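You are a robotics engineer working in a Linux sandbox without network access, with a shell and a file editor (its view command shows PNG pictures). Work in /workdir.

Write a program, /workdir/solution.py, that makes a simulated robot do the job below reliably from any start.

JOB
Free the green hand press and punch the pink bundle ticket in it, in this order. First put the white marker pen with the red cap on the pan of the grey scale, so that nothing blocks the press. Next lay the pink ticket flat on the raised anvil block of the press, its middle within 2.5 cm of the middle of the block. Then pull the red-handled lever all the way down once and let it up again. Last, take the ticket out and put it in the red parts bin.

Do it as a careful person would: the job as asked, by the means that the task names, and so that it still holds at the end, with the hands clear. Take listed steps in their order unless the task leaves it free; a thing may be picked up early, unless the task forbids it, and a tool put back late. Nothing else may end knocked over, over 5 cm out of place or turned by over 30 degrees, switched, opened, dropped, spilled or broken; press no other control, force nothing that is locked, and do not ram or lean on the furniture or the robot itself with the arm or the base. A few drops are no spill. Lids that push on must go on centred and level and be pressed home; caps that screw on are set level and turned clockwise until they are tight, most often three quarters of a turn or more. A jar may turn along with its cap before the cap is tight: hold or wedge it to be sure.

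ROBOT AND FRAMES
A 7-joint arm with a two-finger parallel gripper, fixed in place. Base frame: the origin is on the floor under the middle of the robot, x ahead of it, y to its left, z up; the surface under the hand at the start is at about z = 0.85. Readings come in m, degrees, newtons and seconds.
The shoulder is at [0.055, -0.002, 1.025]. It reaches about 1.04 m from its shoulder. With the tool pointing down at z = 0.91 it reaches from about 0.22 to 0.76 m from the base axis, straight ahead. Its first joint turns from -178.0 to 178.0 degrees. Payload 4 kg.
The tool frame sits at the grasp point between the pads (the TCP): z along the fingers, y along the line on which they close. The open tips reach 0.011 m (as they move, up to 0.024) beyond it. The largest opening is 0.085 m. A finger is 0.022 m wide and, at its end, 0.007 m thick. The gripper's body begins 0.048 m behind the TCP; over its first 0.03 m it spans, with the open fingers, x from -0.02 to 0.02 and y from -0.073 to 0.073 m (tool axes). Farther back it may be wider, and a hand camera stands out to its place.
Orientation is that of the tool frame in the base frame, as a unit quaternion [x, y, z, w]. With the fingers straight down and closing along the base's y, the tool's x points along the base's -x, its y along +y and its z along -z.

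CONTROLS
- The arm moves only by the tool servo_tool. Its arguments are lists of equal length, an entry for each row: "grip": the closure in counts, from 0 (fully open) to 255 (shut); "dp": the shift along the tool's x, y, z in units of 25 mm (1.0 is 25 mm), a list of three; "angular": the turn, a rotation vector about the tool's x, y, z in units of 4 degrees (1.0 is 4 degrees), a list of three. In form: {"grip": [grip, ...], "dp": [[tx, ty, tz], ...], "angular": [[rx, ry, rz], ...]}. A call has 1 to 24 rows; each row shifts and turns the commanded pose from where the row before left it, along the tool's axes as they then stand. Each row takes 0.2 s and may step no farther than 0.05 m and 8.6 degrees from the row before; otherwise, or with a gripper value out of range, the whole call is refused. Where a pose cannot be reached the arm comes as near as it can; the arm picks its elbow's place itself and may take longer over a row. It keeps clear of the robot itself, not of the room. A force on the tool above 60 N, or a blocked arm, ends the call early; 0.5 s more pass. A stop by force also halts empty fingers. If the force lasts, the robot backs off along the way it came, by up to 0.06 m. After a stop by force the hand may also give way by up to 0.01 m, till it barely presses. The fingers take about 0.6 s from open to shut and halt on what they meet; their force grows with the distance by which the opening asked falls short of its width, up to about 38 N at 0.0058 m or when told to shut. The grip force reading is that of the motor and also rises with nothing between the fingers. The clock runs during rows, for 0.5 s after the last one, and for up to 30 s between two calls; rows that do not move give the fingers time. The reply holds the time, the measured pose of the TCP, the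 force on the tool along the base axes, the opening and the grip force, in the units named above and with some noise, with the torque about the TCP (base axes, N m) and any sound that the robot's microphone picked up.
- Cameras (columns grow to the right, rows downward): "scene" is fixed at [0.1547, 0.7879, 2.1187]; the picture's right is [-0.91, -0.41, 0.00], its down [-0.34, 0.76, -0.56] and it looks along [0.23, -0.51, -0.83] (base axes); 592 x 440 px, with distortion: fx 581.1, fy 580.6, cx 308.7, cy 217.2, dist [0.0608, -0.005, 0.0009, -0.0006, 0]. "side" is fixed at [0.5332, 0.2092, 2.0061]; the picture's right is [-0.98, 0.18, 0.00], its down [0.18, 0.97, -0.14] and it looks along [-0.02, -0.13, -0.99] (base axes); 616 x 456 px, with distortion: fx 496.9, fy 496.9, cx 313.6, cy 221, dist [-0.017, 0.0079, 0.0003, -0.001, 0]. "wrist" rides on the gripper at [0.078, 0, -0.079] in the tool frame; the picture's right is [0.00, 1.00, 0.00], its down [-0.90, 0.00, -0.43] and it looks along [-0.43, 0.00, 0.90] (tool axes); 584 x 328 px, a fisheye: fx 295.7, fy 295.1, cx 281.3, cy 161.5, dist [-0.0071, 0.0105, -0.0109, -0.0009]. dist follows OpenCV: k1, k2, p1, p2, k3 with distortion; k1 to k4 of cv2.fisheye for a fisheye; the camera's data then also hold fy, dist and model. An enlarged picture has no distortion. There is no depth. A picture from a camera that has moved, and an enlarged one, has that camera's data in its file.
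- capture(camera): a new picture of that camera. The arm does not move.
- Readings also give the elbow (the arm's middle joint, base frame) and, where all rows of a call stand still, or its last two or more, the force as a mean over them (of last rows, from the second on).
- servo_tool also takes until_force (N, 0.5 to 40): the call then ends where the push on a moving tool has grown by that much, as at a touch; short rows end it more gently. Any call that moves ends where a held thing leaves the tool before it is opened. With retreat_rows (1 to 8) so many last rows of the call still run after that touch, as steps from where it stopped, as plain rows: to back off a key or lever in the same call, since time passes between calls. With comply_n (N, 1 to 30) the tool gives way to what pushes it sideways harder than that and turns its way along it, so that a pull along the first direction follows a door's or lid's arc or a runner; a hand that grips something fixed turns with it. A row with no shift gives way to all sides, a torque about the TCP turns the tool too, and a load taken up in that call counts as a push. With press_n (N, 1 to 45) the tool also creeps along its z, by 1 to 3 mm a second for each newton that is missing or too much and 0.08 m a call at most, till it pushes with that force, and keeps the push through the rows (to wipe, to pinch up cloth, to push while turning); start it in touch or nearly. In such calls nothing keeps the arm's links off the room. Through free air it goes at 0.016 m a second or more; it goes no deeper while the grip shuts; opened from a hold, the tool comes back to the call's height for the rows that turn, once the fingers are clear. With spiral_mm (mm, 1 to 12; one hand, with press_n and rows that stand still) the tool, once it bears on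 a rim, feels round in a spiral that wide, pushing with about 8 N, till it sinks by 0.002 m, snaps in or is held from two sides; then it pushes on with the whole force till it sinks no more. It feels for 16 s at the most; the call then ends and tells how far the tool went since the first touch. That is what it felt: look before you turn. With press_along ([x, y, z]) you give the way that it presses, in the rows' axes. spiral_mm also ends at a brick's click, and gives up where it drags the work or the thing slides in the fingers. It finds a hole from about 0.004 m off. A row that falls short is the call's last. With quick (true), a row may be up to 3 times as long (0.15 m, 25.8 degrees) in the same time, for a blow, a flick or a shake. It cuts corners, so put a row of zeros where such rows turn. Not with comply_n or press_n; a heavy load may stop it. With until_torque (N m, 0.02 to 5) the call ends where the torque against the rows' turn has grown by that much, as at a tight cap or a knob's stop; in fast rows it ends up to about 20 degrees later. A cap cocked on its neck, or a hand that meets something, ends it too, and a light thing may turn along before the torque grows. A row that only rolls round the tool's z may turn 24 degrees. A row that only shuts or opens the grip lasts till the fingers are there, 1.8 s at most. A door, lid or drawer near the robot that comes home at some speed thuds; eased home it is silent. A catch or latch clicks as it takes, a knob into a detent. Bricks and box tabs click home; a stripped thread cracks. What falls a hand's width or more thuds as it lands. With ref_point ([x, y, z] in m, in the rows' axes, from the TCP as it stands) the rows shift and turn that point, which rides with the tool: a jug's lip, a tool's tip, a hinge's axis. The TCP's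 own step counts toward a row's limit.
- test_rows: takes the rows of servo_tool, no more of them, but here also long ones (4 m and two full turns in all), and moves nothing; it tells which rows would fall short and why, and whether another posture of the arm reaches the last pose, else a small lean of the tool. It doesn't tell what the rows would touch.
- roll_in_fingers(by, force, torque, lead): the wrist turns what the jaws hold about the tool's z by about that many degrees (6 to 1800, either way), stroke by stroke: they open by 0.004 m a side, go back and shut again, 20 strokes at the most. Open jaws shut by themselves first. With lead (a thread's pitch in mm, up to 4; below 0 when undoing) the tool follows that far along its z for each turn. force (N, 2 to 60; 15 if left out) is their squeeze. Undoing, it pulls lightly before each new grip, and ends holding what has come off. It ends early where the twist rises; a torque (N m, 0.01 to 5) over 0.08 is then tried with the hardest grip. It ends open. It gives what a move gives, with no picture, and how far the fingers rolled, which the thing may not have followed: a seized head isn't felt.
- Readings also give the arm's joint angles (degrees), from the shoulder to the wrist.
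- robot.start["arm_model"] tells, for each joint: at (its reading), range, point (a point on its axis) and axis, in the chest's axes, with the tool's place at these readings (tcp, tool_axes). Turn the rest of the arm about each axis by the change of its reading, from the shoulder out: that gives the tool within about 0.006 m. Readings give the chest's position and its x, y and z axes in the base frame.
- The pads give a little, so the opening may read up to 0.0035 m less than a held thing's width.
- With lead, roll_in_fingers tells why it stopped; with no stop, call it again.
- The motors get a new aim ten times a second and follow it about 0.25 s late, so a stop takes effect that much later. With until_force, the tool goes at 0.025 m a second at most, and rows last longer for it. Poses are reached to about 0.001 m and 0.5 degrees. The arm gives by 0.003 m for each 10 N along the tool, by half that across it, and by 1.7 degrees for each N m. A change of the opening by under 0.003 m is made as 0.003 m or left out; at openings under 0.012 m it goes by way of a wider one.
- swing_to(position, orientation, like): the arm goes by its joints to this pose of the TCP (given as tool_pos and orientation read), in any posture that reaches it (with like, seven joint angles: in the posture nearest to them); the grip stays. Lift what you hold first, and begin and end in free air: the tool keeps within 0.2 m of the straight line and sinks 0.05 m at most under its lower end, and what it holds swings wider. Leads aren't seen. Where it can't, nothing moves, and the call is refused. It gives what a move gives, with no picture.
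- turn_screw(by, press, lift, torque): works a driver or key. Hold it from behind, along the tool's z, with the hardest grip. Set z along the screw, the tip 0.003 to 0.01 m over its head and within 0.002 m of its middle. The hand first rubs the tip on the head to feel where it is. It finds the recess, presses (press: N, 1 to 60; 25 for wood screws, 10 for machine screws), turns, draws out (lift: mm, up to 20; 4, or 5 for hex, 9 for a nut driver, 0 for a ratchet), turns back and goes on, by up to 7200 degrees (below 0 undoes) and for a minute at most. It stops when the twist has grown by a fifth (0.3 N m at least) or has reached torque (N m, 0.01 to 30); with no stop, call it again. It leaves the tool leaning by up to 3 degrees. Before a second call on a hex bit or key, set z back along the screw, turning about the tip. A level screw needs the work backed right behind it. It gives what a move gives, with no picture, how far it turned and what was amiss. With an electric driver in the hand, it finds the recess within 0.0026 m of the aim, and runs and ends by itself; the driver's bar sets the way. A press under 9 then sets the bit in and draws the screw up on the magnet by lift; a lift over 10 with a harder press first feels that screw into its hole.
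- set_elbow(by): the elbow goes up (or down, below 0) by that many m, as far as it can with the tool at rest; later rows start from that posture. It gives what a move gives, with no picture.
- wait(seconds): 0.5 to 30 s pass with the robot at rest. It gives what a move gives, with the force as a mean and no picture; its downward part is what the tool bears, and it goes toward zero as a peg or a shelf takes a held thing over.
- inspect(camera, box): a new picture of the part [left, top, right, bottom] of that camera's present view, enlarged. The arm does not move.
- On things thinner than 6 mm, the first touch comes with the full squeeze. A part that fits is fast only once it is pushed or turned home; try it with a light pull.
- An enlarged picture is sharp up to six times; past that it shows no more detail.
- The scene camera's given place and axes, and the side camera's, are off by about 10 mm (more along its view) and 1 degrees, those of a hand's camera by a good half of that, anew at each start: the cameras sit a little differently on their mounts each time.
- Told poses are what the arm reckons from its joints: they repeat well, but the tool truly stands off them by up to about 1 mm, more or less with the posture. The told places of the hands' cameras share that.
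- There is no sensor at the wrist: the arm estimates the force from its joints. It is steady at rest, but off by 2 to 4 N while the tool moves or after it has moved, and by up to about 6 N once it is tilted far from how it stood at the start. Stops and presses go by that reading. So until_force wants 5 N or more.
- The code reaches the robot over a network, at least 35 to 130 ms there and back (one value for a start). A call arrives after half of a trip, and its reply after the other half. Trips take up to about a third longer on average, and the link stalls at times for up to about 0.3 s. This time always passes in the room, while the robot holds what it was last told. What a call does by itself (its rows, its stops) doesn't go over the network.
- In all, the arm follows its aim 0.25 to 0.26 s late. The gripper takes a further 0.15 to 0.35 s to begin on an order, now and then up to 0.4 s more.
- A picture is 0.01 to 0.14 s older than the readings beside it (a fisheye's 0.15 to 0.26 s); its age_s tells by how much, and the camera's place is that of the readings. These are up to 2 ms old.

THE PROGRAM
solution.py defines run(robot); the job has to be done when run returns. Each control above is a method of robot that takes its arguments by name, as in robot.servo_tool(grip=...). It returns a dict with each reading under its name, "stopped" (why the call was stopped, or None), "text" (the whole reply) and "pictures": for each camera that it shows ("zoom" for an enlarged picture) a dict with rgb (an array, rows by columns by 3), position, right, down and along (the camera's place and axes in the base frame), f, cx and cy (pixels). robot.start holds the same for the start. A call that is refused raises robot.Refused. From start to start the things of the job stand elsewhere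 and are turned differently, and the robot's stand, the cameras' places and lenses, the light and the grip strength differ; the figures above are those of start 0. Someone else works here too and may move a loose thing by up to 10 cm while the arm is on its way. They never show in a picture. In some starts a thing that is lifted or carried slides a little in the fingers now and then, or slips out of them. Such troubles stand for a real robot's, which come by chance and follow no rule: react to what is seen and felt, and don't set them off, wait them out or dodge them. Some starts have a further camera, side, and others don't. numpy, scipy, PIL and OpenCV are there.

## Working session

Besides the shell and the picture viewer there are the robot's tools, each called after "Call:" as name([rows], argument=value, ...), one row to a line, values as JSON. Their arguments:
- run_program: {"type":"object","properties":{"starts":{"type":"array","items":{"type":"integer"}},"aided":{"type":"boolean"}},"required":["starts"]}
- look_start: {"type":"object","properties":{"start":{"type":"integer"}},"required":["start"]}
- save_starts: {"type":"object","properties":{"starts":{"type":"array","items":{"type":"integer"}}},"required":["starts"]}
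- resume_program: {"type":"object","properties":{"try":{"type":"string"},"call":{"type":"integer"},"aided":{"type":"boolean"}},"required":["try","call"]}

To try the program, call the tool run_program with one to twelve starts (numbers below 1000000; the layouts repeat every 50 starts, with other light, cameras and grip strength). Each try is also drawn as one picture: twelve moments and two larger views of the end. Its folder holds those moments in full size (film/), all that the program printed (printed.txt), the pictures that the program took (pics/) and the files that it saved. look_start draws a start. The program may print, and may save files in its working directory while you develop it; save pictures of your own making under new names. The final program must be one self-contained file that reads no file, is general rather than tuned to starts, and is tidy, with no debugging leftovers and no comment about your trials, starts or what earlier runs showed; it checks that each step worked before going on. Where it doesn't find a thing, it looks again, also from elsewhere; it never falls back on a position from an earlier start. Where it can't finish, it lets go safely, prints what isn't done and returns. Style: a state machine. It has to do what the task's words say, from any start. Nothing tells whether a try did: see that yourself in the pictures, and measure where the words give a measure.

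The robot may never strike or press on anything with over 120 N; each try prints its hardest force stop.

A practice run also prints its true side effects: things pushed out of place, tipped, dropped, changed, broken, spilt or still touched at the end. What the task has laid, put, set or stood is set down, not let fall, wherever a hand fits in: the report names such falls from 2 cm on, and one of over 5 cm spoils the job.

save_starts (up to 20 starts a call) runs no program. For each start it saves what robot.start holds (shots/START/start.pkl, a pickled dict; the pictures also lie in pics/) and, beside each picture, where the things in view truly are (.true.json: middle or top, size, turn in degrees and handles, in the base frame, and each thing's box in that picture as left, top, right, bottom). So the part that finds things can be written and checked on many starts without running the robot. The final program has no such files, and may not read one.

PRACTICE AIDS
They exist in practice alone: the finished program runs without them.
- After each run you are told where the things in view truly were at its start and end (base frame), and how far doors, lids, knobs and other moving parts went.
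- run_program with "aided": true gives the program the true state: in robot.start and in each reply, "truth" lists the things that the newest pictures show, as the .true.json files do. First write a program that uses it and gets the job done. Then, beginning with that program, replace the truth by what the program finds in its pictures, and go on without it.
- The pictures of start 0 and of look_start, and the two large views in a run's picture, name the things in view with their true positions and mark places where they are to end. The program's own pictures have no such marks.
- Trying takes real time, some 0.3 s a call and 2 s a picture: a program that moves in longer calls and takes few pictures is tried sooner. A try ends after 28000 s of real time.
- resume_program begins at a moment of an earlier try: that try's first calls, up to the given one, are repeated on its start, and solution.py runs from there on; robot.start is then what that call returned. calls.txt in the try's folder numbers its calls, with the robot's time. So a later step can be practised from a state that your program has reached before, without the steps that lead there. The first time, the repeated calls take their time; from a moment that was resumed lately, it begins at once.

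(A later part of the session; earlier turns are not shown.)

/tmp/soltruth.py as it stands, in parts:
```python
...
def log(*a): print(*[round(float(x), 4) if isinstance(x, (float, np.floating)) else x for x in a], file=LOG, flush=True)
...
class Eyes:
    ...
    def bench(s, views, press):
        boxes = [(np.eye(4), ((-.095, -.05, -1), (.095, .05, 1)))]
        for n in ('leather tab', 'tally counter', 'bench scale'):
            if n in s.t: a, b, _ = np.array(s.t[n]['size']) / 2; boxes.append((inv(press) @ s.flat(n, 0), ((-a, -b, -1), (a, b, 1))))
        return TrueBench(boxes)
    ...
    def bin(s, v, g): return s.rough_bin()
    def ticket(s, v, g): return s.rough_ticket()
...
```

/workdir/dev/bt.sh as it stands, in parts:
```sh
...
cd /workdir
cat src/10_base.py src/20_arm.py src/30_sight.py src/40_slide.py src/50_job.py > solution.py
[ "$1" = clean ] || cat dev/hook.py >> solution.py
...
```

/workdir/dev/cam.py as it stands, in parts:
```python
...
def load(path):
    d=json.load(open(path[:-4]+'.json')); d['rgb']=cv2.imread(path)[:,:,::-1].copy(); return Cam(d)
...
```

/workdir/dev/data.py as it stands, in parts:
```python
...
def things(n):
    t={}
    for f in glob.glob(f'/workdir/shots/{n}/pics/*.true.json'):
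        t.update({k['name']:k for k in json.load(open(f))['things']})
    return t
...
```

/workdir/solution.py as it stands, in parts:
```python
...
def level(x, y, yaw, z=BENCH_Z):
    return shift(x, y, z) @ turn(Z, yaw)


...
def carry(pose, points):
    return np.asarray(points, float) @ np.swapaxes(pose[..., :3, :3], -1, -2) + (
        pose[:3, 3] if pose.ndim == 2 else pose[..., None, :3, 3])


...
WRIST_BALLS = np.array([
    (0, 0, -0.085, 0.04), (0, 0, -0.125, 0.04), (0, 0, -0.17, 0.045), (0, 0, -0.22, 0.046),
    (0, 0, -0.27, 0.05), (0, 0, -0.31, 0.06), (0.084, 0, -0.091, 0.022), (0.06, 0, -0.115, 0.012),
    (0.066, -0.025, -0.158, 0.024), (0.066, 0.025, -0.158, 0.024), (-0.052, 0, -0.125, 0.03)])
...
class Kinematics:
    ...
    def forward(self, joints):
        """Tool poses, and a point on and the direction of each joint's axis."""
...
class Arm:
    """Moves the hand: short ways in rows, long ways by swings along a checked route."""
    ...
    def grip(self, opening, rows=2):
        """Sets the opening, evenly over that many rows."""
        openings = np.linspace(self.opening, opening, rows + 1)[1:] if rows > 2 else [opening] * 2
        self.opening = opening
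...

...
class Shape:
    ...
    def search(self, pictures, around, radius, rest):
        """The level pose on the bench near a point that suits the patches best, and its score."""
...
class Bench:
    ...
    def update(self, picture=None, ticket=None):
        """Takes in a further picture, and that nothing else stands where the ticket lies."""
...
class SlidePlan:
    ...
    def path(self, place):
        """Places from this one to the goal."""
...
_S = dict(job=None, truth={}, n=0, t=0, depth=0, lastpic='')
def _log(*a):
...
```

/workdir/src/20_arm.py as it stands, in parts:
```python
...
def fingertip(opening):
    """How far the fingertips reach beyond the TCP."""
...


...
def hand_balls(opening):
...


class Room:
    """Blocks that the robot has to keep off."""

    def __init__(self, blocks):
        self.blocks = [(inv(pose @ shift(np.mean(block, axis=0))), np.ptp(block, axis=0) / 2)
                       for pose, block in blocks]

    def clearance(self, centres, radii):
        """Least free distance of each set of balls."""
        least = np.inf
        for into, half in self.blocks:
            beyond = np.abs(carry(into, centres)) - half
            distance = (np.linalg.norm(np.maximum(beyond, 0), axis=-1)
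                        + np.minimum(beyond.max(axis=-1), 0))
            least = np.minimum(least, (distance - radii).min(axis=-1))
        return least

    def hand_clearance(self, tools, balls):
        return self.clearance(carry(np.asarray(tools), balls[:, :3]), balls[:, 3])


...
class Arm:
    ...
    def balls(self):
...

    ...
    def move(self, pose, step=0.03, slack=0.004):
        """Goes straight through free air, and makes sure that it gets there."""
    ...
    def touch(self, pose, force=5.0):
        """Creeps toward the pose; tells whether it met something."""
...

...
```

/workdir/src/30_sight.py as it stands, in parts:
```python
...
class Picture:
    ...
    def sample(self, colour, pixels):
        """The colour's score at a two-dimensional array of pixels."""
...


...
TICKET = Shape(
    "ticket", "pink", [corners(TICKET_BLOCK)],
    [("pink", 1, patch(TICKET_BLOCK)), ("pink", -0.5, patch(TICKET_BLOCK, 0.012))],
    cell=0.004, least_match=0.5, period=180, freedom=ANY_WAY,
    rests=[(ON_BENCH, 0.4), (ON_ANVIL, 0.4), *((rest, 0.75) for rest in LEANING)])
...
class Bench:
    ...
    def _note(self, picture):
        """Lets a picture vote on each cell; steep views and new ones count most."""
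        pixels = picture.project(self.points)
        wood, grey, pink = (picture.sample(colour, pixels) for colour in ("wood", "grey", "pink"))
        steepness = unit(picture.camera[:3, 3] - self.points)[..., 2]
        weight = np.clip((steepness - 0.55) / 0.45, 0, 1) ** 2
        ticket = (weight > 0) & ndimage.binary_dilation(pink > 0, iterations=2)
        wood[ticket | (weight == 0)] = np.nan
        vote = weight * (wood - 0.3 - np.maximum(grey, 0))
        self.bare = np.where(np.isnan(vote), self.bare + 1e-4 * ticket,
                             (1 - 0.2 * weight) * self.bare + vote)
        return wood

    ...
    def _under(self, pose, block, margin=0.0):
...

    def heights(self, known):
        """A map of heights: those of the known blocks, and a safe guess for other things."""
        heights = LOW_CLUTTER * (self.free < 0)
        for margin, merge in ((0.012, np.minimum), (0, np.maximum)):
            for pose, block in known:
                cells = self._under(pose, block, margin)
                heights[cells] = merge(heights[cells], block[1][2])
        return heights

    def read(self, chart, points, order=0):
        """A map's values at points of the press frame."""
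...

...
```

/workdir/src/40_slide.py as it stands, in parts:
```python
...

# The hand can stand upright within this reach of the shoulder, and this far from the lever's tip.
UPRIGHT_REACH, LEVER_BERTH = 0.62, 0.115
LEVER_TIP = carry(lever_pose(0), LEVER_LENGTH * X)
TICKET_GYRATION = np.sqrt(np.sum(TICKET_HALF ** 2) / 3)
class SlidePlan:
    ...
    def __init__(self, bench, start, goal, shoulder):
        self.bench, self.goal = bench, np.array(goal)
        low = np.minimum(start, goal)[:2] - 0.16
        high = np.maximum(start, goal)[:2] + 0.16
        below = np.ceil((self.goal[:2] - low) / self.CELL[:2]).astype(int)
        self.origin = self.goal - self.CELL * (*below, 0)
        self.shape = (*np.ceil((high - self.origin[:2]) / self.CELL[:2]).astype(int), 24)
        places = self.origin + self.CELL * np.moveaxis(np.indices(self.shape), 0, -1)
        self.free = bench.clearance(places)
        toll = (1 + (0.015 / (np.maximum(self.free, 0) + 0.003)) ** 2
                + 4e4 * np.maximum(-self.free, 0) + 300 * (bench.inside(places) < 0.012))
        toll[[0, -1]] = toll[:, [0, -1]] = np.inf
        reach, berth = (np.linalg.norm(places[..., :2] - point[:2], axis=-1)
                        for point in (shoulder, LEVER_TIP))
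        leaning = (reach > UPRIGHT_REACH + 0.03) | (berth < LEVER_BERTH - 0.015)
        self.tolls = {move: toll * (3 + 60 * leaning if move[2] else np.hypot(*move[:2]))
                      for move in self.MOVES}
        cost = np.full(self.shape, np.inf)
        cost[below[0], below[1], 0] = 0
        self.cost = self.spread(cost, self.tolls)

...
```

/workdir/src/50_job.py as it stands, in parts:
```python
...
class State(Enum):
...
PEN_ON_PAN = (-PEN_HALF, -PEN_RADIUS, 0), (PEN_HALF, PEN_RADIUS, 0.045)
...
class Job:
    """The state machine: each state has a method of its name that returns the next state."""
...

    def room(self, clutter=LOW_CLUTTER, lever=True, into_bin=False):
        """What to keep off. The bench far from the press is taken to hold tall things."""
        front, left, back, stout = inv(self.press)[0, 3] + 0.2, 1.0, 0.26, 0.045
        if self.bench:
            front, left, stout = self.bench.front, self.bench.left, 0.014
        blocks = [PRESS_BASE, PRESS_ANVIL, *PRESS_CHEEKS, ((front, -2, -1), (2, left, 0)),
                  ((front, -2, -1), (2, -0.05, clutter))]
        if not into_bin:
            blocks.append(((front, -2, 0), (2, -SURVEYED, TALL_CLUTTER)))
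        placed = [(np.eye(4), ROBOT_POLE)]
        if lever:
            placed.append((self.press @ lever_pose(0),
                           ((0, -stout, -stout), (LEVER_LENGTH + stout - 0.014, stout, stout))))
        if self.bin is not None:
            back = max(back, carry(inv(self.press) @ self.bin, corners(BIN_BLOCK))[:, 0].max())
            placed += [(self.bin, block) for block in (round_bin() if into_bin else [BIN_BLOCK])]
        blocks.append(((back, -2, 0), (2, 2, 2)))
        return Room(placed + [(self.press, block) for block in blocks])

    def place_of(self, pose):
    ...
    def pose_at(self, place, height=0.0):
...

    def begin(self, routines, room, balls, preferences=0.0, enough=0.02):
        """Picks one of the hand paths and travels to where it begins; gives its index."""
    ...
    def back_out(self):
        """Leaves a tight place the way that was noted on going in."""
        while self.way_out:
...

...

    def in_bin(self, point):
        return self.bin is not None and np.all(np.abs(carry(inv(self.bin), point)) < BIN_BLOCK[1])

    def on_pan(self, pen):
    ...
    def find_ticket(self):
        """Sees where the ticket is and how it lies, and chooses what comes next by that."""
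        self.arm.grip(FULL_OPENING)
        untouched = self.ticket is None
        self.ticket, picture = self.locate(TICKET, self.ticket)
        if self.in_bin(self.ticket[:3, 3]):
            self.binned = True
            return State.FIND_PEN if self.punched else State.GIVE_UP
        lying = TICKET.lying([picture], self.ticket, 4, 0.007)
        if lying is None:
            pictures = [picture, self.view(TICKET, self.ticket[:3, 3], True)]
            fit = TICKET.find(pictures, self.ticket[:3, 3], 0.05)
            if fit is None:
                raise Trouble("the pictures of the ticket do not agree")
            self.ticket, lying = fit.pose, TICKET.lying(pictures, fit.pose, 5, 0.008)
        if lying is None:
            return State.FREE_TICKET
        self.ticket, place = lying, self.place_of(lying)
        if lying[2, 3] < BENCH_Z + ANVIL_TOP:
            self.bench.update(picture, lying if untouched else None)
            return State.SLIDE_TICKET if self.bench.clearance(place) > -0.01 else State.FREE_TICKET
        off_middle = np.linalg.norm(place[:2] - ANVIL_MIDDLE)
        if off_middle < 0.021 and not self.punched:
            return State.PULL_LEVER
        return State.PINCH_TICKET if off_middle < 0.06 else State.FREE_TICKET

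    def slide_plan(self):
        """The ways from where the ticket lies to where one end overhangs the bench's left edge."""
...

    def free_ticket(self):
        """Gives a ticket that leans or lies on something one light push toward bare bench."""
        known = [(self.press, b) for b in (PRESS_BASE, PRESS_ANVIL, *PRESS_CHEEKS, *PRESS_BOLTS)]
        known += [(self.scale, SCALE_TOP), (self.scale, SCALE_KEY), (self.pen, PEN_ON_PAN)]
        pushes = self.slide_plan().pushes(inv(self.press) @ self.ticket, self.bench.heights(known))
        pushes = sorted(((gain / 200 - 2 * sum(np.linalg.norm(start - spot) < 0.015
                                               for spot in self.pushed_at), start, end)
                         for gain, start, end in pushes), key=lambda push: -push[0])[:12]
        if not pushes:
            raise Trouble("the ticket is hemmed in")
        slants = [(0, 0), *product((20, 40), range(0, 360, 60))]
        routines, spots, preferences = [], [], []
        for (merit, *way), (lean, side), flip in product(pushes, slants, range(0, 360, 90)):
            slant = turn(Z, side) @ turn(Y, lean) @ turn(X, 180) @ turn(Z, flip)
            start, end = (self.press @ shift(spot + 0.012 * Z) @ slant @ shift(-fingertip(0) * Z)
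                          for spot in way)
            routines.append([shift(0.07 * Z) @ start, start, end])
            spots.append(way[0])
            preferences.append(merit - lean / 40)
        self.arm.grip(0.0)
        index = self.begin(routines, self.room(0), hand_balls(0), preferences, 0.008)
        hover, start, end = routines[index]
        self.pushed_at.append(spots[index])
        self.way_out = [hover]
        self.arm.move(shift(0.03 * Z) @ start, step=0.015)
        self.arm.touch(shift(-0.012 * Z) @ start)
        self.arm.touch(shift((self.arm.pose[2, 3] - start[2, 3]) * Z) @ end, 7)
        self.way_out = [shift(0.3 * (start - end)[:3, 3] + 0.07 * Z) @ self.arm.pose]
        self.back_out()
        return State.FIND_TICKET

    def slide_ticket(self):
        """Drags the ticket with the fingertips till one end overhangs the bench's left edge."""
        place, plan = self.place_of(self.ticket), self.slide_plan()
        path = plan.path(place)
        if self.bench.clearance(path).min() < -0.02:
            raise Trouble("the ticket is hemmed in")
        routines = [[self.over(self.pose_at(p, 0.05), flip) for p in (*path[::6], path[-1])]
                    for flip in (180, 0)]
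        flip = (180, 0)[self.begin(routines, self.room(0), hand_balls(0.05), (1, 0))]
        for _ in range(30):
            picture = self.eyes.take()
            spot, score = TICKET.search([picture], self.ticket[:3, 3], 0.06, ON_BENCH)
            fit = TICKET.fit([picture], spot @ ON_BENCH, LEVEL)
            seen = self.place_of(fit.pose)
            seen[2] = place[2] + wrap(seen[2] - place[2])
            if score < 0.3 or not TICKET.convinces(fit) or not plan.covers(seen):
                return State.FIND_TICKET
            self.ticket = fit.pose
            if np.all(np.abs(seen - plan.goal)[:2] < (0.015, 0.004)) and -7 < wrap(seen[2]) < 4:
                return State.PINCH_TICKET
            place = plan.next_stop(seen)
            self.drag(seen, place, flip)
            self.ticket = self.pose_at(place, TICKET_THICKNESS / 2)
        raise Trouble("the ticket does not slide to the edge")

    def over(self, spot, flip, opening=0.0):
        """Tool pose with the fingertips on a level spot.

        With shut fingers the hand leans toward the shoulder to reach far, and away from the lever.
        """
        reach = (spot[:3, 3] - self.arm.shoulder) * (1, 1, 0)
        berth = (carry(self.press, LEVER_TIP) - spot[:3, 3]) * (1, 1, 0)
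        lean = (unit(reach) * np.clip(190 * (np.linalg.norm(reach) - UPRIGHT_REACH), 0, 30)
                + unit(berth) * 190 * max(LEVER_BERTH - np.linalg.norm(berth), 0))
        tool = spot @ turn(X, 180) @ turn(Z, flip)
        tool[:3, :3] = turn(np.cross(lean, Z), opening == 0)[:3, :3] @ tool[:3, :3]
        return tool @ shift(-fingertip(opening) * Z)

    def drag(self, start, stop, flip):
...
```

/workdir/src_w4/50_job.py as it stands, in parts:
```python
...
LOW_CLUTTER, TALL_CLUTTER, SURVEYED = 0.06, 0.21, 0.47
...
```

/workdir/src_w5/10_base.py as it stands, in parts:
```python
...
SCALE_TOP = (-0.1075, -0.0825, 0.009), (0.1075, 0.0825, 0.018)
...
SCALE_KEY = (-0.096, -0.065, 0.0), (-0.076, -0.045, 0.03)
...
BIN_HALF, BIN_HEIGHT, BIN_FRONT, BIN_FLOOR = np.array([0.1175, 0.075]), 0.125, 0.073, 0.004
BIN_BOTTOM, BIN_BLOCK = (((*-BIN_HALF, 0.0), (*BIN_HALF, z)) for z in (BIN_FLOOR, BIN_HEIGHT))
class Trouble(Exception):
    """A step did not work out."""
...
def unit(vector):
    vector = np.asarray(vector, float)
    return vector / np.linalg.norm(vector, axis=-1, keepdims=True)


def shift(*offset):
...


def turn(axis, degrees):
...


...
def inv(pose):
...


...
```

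View /tmp/v.png

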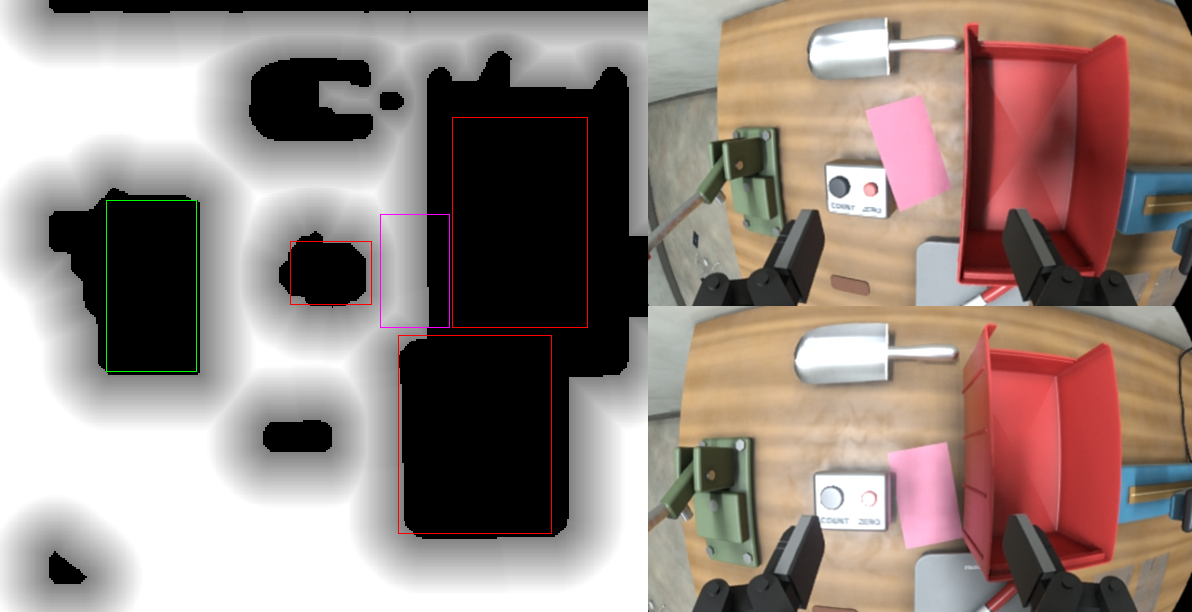

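```bash
cd /workdir; cat > /tmp/kn.py <<'E'
import glob,re,cv2,numpy as np,runpy,os
from scipy import ndimage
S=runpy.run_path('/workdir/solution.py'); globals().update({k:S[k] for k in ('level','carry','inv','Y','TICKET_HALF')})
tot=0
for f in sorted(glob.glob('runs/0[12][0-9]_*/log.txt')):
    d=os.path.dirname(f); m=None; dropped=False
    for l in open(f):
        if l.startswith('TROUBLE'): dropped=True
        g=re.match(r'STATE slide_ticket call (\d+)',l)
        if g and os.path.exists(f'{d}/map{g[1]}.png'):
            im=cv2.imread(f'{d}/map{g[1]}.png',0)[::-1,::-1]>0
            m=0.002*(ndimage.distance_transform_edt(im)-ndimage.distance_transform_edt(~im))
        g=re.match(r'\s+drag \d+ \[(.*?)\] -> \[(.*?)\]',l)
        if g and m is not None:
            a,b=(np.array(x.split(),float)*(.001,.001,1) for x in g.groups())
            if abs(a[2]-b[2])<=3.5: continue
            tot+=1
            dist=lambda p: ndimage.map_coordinates(m,np.moveaxis((p[...,:2]-(-0.5,-0.9))/0.002,-1,0),order=1)
            P=np.array([level(*a),level(*b)])
            r,le=dist(carry(P,[-0.074*Y,0.074*Y])).min(axis=0)-0.012
            s=np.clip(np.median([-r,0,le]),-0.0095,0.0095)
            k=dist(carry(P,[(s-0.074)*Y,(s+0.074)*Y])).min()
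            if k<0.004: print(d,'dropped' if dropped else 'NORMAL',a*(1000,1000,1),b*(1000,1000,1),'%.0f'%(k*1000))
print(tot)
E
python3 /tmp/kn.py
```

```text
runs/015_start17 dropped [ -77.3 -217.9  -81.7] [ -75.  -168.5  -90. ] -0
runs/015_start17 dropped [ -76.4 -170.2  -91.3] [ -65.  -133.5 -105. ] -2
runs/020_start20 dropped [ -78.7 -126.9   88.8] [ -75.  -105.5   82.5] 2
runs/020_start21 dropped [ -76.2 -128.4  -92.8] [ -70.  -118.5 -105. ] 4
228
```

```bash
cd /workdir; cp -r src src_w6; python3 - <<'E'
import re
def sub(path, a, b):
    s=open(path).read(); assert s.count(a)==1,(path,a,s.count(a)); open(path,'w').write(s.replace(a,b))
sub('src/20_arm.py','''    """Blocks that the robot has to keep off."""

    def __init__(self, blocks):
        self.blocks = [(inv(pose @ shift(np.mean(block, axis=0))), np.ptp(block, axis=0) / 2)
                       for pose, block in blocks]

    def clearance(self, centres, radii):
        """Least free distance of each set of balls."""
        least = np.inf
''','''    """What the robot has to keep off: blocks, and what a distance function tells of."""

    def __init__(self, blocks, others=lambda points: np.inf):
        self.blocks = [(inv(pose @ shift(np.mean(block, axis=0))), np.ptp(block, axis=0) / 2)
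                       for pose, block in blocks]
        self.others = others

    def clearance(self, centres, radii):
        """Least free distance of each set of balls."""
        least = np.min(self.others(centres) - radii, axis=-1)
''')
sub('src/30_sight.py','''        wood, grey, pink = (picture.sample(colour, pixels) for colour in ("wood", "grey", "pink"))
''','''        wood, grey, pink, red = (picture.sample(colour, pixels)
                                 for colour in ("wood", "grey", "pink", "red"))
''')
sub('src/30_sight.py','''        """Lets a picture vote on each cell; steep views and new ones count most."""
''','''        """Lets a picture vote on each cell that neither the ticket nor a tall red thing hides.

        Steep views and new ones count most.
        """
''')
sub('src/30_sight.py','''        wood[ticket | (weight == 0)] = np.nan
''','''        wood[ticket | (red > 0.5) | (weight == 0)] = np.nan
''')
sub('src/30_sight.py','''        heights = LOW_CLUTTER * (self.free < 0)
        for margin, merge in ((0.012, np.minimum), (0, np.maximum)):
            for pose, block in known:
                cells = self._under(pose, block, margin)
                heights[cells] = merge(heights[cells], block[1][2])
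        return heights
''','''        strange = self.free < 0
        for pose, block in known:
            strange &= ~self._under(pose, block, 0.012)
        heights = LOW_CLUTTER * ndimage.binary_dilation(strange, np.ones((5, 5)), iterations=2)
        for pose, block in known:
            heights = np.maximum(heights, block[1][2] * self._under(pose, block, 0.002))
        return heights

    def relief(self, heights):
        """A function that gives the distance of points from what a map of heights shows."""
        layers = [(top, self.CELL * ndimage.distance_transform_edt(heights < top))
                  for top in np.unique(heights[heights > 0])]

        def distance(points):
            points = carry(inv(self.press), points)
            return np.min([np.hypot(self.read(chart, points), np.maximum(points[..., 2] - top, 0))
                           for top, chart in layers], axis=0)

        return distance
''')
sub('src/50_job.py','''    def room(self, clutter=LOW_CLUTTER, lever=True, into_bin=False):
''','''    def room(self, clutter=LOW_CLUTTER, lever=True, into_bin=False, heights=None):
''')
sub('src/50_job.py','''        return Room(placed + [(self.press, block) for block in blocks])
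''','''        placed += [(self.press, block) for block in blocks]
        return Room(placed) if heights is None else Room(placed, self.bench.relief(heights))
''')
sub('src/50_job.py','''    def in_bin(self, point):
        return self.bin is not None and np.all(np.abs(carry(inv(self.bin), point)) < BIN_BLOCK[1])
''','''    def in_bin(self, point, margin=0.0):
        limits = (*BIN_HALF - margin, BIN_HEIGHT - 0.025)
        return self.bin is not None and np.all(np.abs(carry(inv(self.bin), point)) < limits)
''')
sub('src/50_job.py','''        if self.in_bin(self.ticket[:3, 3]):
            self.binned = True
            return State.FIND_PEN if self.punched else State.GIVE_UP
        lying = TICKET.lying([picture], self.ticket, 4, 0.007)
        if lying is None:
            pictures''','''        lying = TICKET.lying([picture], self.ticket, 4, 0.007)
        if lying is None and not self.in_bin(self.ticket[:3, 3], 0.02):
            pictures''')
sub('src/50_job.py','''        if lying is None:
            return State.FREE_TICKET
        self.ticket, place''','''        self.binned = self.in_bin(self.ticket[:3, 3])
        if self.binned:
            return State.FIND_PEN if self.punched else State.GIVE_UP
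        if lying is None:
            return State.FREE_TICKET
        self.ticket, place''')
sub('src/50_job.py','''        known += [(self.scale, SCALE_TOP), (self.scale, SCALE_KEY), (self.pen, PEN_ON_PAN)]
        pushes = self.slide_plan().pushes(inv(self.press) @ self.ticket, self.bench.heights(known))
''','''        heights = self.bench.heights(known + [(self.scale, SCALE_TOP), (self.scale, SCALE_KEY),
                                              (self.pen, PEN_ON_PAN), (self.bin, BIN_BLOCK)])
        pushes = self.slide_plan().pushes(inv(self.press) @ self.ticket, heights)
''')
sub('src/50_job.py','''            start, end = (self.press @ shift(spot + 0.012 * Z) @ slant @ shift(-fingertip(0) * Z)
                          for spot in way)
            routines.append([shift(0.07 * Z) @ start, start, end])
''','''            start, end = (self.press @ shift(spot + 0.006 * Z) @ slant @ shift(-fingertip(0) * Z)
                          for spot in way)
            routines.append([shift(0.08 * Z) @ start, start, end])
''')
sub('src/50_job.py','''        index = self.begin(routines, self.room(0), hand_balls(0), preferences, 0.008)
        hover, start, end = routines[index]
        self.pushed_at.append(spots[index])
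        self.way_out = [hover]
        self.arm.move(shift(0.03 * Z) @ start, step=0.015)
        self.arm.touch(shift(-0.012 * Z) @ start)
        self.arm.touch(shift((self.arm.pose[2, 3] - start[2, 3]) * Z) @ end, 7)
        self.way_out = [shift(0.3 * (start - end)[:3, 3] + 0.07 * Z) @ self.arm.pose]
        self.back_out()
''','''        balls = hand_balls(0)[hand_balls(0)[:, 3] > 0.01]
        index = self.begin(routines, self.room(0, heights=heights), balls, preferences, 0.008)
        hover, start, end = routines[index]
        self.pushed_at.append(spots[index])
        self.way_out = [hover]
        self.arm.move(shift(0.04 * Z) @ start, step=0.015)
        self.arm.touch(shift(-0.006 * Z) @ start)
        short = self.arm.pose[2, 3] - start[2, 3]
        if short < 0.008:
            self.arm.touch(shift(short * Z) @ end, 7)
            self.way_out = [shift(0.3 * (start - end)[:3, 3] + 0.07 * Z) @ self.arm.pose]
        self.back_out()
''')
E
grep -n "def drag" -A 36 src/50_job.py | head -5; grep -n "go \[" runs/020_start*/log.txt -A1 | grep -A1 "go.* -3\] lean\|go.* 15\] lean" | grep touch | awk '{print $4, $6}' | sort | uniq -c | sort -k2,2 -k3n | tr '\n' ';'
```

```text
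442:    def drag(self, start, stop, flip):
443-        """One drag: by shut fingers, or by wide open ones if the ticket has to turn.
444-
445-        The ticket lags behind the fingertips, so they begin behind its middle and go a little
446-        farther than it should. Open fingers sit so that their knuckles keep off things.
      1 False 1.2;      1 False 1.4;      2 False 2.5;      1 False 2.7;      1 True 1.8;      1 True 2.3;      1 True 2.4;      2 True 2.5;      3 True 2.6;      3 True 2.7;      2 True 2.8;      2 True 2.9;      3 True 4.0;      1 True 4.2;      1 True 4.5;      1 True 6.1;      1 True 6.4;      1 True 13.5;      8 True 19.3;      7 True 19.4;      4 True 19.5;      1 True 64.6;
```

```bash
cd /workdir; python3 - <<'E'
def sub(path, a, b):
    s=open(path).read(); assert s.count(a)==1,(path,a,s.count(a)); open(path,'w').write(s.replace(a,b))
sub('src/10_base.py','''    return vector / np.linalg.norm(vector, axis=-1, keepdims=True)
''','''    return vector / np.maximum(np.linalg.norm(vector, axis=-1, keepdims=True), 1e-12)
''')
sub('src/40_slide.py','''# The hand can stand upright within this reach of the shoulder, and this far from the lever's tip.
UPRIGHT_REACH, LEVER_BERTH = 0.62, 0.115
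''','''# The hand can stand upright within this reach of the shoulder, and this far from tall things.
UPRIGHT_REACH, BERTH = 0.62, 0.115
''')
sub('src/40_slide.py','berth < LEVER_BERTH - 0.015','berth < BERTH - 0.015')
sub('src/50_job.py','''        With shut fingers the hand leans toward the shoulder to reach far, and away from the lever.
        """
        reach = (spot[:3, 3] - self.arm.shoulder) * (1, 1, 0)
        berth = (carry(self.press, LEVER_TIP) - spot[:3, 3]) * (1, 1, 0)
        lean = (unit(reach) * np.clip(190 * (np.linalg.norm(reach) - UPRIGHT_REACH), 0, 30)
                + unit(berth) * 190 * max(LEVER_BERTH - np.linalg.norm(berth), 0))
        tool = spot @ turn(X, 180) @ turn(Z, flip)
        tool[:3, :3] = turn(np.cross(lean, Z), opening == 0)[:3, :3] @ tool[:3, :3]
        return tool @ shift(-fingertip(opening) * Z)
''','''        The hand leans toward the shoulder to reach far, and away from the lever and the bin;
        with open fingers it leans only so that both tips stay down.
        """
        def toward(point):
            return carry(inv(spot), point) * (1, 1, 0)

        reach = -toward(self.arm.shoulder)
        lean = unit(reach) * np.clip(190 * (np.linalg.norm(reach) - UPRIGHT_REACH), 0, 30)
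        wall = carry(self.bin, np.clip(carry(inv(self.bin), spot[:3, 3]), *BIN_BLOCK))
        for berth in toward([carry(self.press, LEVER_TIP), wall]):
            lean += unit(berth) * 190 * max(BERTH - np.linalg.norm(berth), 0)
        return (spot @ turn(np.cross(lean, Z) * (opening == 0, 1, 0), 1) @ turn(X, 180)
                @ turn(Z, flip) @ shift(-fingertip(opening) * Z))
''')
sub('src/50_job.py','''        if self.bench.clearance(path).min() < -0.02:
            raise Trouble("the ticket is hemmed in")
        routines = [[self.over(self.pose_at(p, 0.05), flip) for p in (*path[::6], path[-1])]
                    for flip in (180, 0)]
        flip = (180, 0)[self.begin(routines, self.room(0), hand_balls(0.05), (1, 0))]
''','''        if self.bench.clearance(path).min() < -0.02:
            raise Trouble("the ticket is hemmed in")
        routines = [[self.over(self.pose_at(p, 0.05), flip) for p in (*path[::6], path[-1])]
                    for flip in (180, 0)]
        balls = np.vstack([hand_balls(0.05), WRIST_BALLS + (0, 0, 0.05, 0)])
        try:
            flip = (180, 0)[self.begin(routines, self.room(0), balls, (1, 0))]
        except Unreachable:
            return State.FREE_TICKET
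''')
E
cat > dev/drops2.py <<'E'
# ======== dev: let the ticket go on its way to the bin, to practise the recovery
_bin = Job.bin_ticket
def _rng(j):
    if 'rng' not in _S: _S['rng'] = np.random.default_rng(int(np.sum(j.arm.robot.start['pictures']['wrist']['rgb'], dtype=np.int64)))
    return _S['rng']
def _skip_lay(self):
    self.begin([[self.pose_at((-0.167, 0.012, 0), 0.08) @ turn(Y, 15) @ inv(self.in_hand)]], self.room(0), WRIST_BALLS)
    self.punched = True
    return State.BIN_TICKET
_swing2 = Arm._swing
def _swing3(s, q):
    j = _S['job']
    if _S['state'] == 'bin_ticket' and s.load is not None and not _S.get('dropped'):
        v0 = _S.setdefault('v0', _rng(j).uniform(*V_RANGE))
        qs = np.linspace(s.joints, q, 30)
        way = carry(inv(j.press) @ s.chain.forward(qs)[0], s.load[:, :3].mean(axis=0)[None])[:, 0]
        if way[:, 1].min() < v0:
            i = max(1, np.argmax(way[:, 1] < v0)); _swing2(s, qs[i]); _S['dropped'] = True
            _log('TROUBLE deliberate drop at', np.round(way[i] * 1000))
            s.grip(0.012); s.load = None
            raise Trouble('deliberate')
    return _swing2(s, q)
def _end_bin(self):
    if _S.get('dropped'):
        _log('RECOVERED'); self.binned = True; return State.DONE
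    return _bin(self)
V_RANGE = (-0.36, -0.17)
Arm._swing = _swing3
Job.lay_ticket, Job.bin_ticket = _skip_lay, _end_bin
_f = Job.bin_ticket
def _bt(self):
    _S['state'] = 'bin_ticket'; return _f(self)
Job.bin_ticket = _bt
E
dev/bt.sh && cat dev/drops2.py >> solution.py; cat > dev/rec.py <<'E'
import sys,glob,re
for d in sorted(glob.glob(f'/workdir/runs/{sys.argv[1]}_start*'),key=lambda d:int(d.split('start')[1])):
    out=[];last='';b='';on=False;dr=0;true=''
    for l in open(d+'/log.txt'):
        g=re.search(r'find bin.*at \[\s*(-?\d+)\s+(-?\d+).*?yaw (-?\d+)',l)
        if g and not on: b='bin %s,%s/%s'%g.groups()
        g=re.search(r'(?:find|fit) ticket.*at \[\s*(-?\d+)\s+(-?\d+)\s+(-?\d+)\] yaw (-?\d+) tilt (\d+)',l)
        if g: last='%s,%s,%s/%d/%s'%(g[1],g[2],g[3],int(g[4])%180,g[5])
        if l.startswith('TROUBLE') and not l.strip().endswith(' deliberate'): on=True; out.append('!'+re.sub(r'\s+',' ',l[8:].strip())[-34:])
        if not on: continue
        if l.startswith('   drag'): dr+=1
        if l.startswith('STATE'):
            if dr: out.append('(%d drags)'%dr); dr=0
            s=l.split()[1]
            if s in('free_ticket','slide_ticket','pinch_ticket','pluck_ticket'): out.append({'free':'F','slid':'S','pinc':'P','pluc':'K'}[s[:4]]+' '+last)
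        if l.startswith(('RECOVERED','CRASH')) or 'click' in l: out.append(l.strip()[:30])
        if l.startswith('END'): out.append(' '.join(l.split()[1:3]+l.split()[-1:]))
    if len(out)>16 and len(sys.argv)<3: out=out[:9]+['...%d...'%(len(out)-14)]+out[-5:]
    print(d.split('/')[-1],b,'; '.join(out))
E
```

```text
built
```

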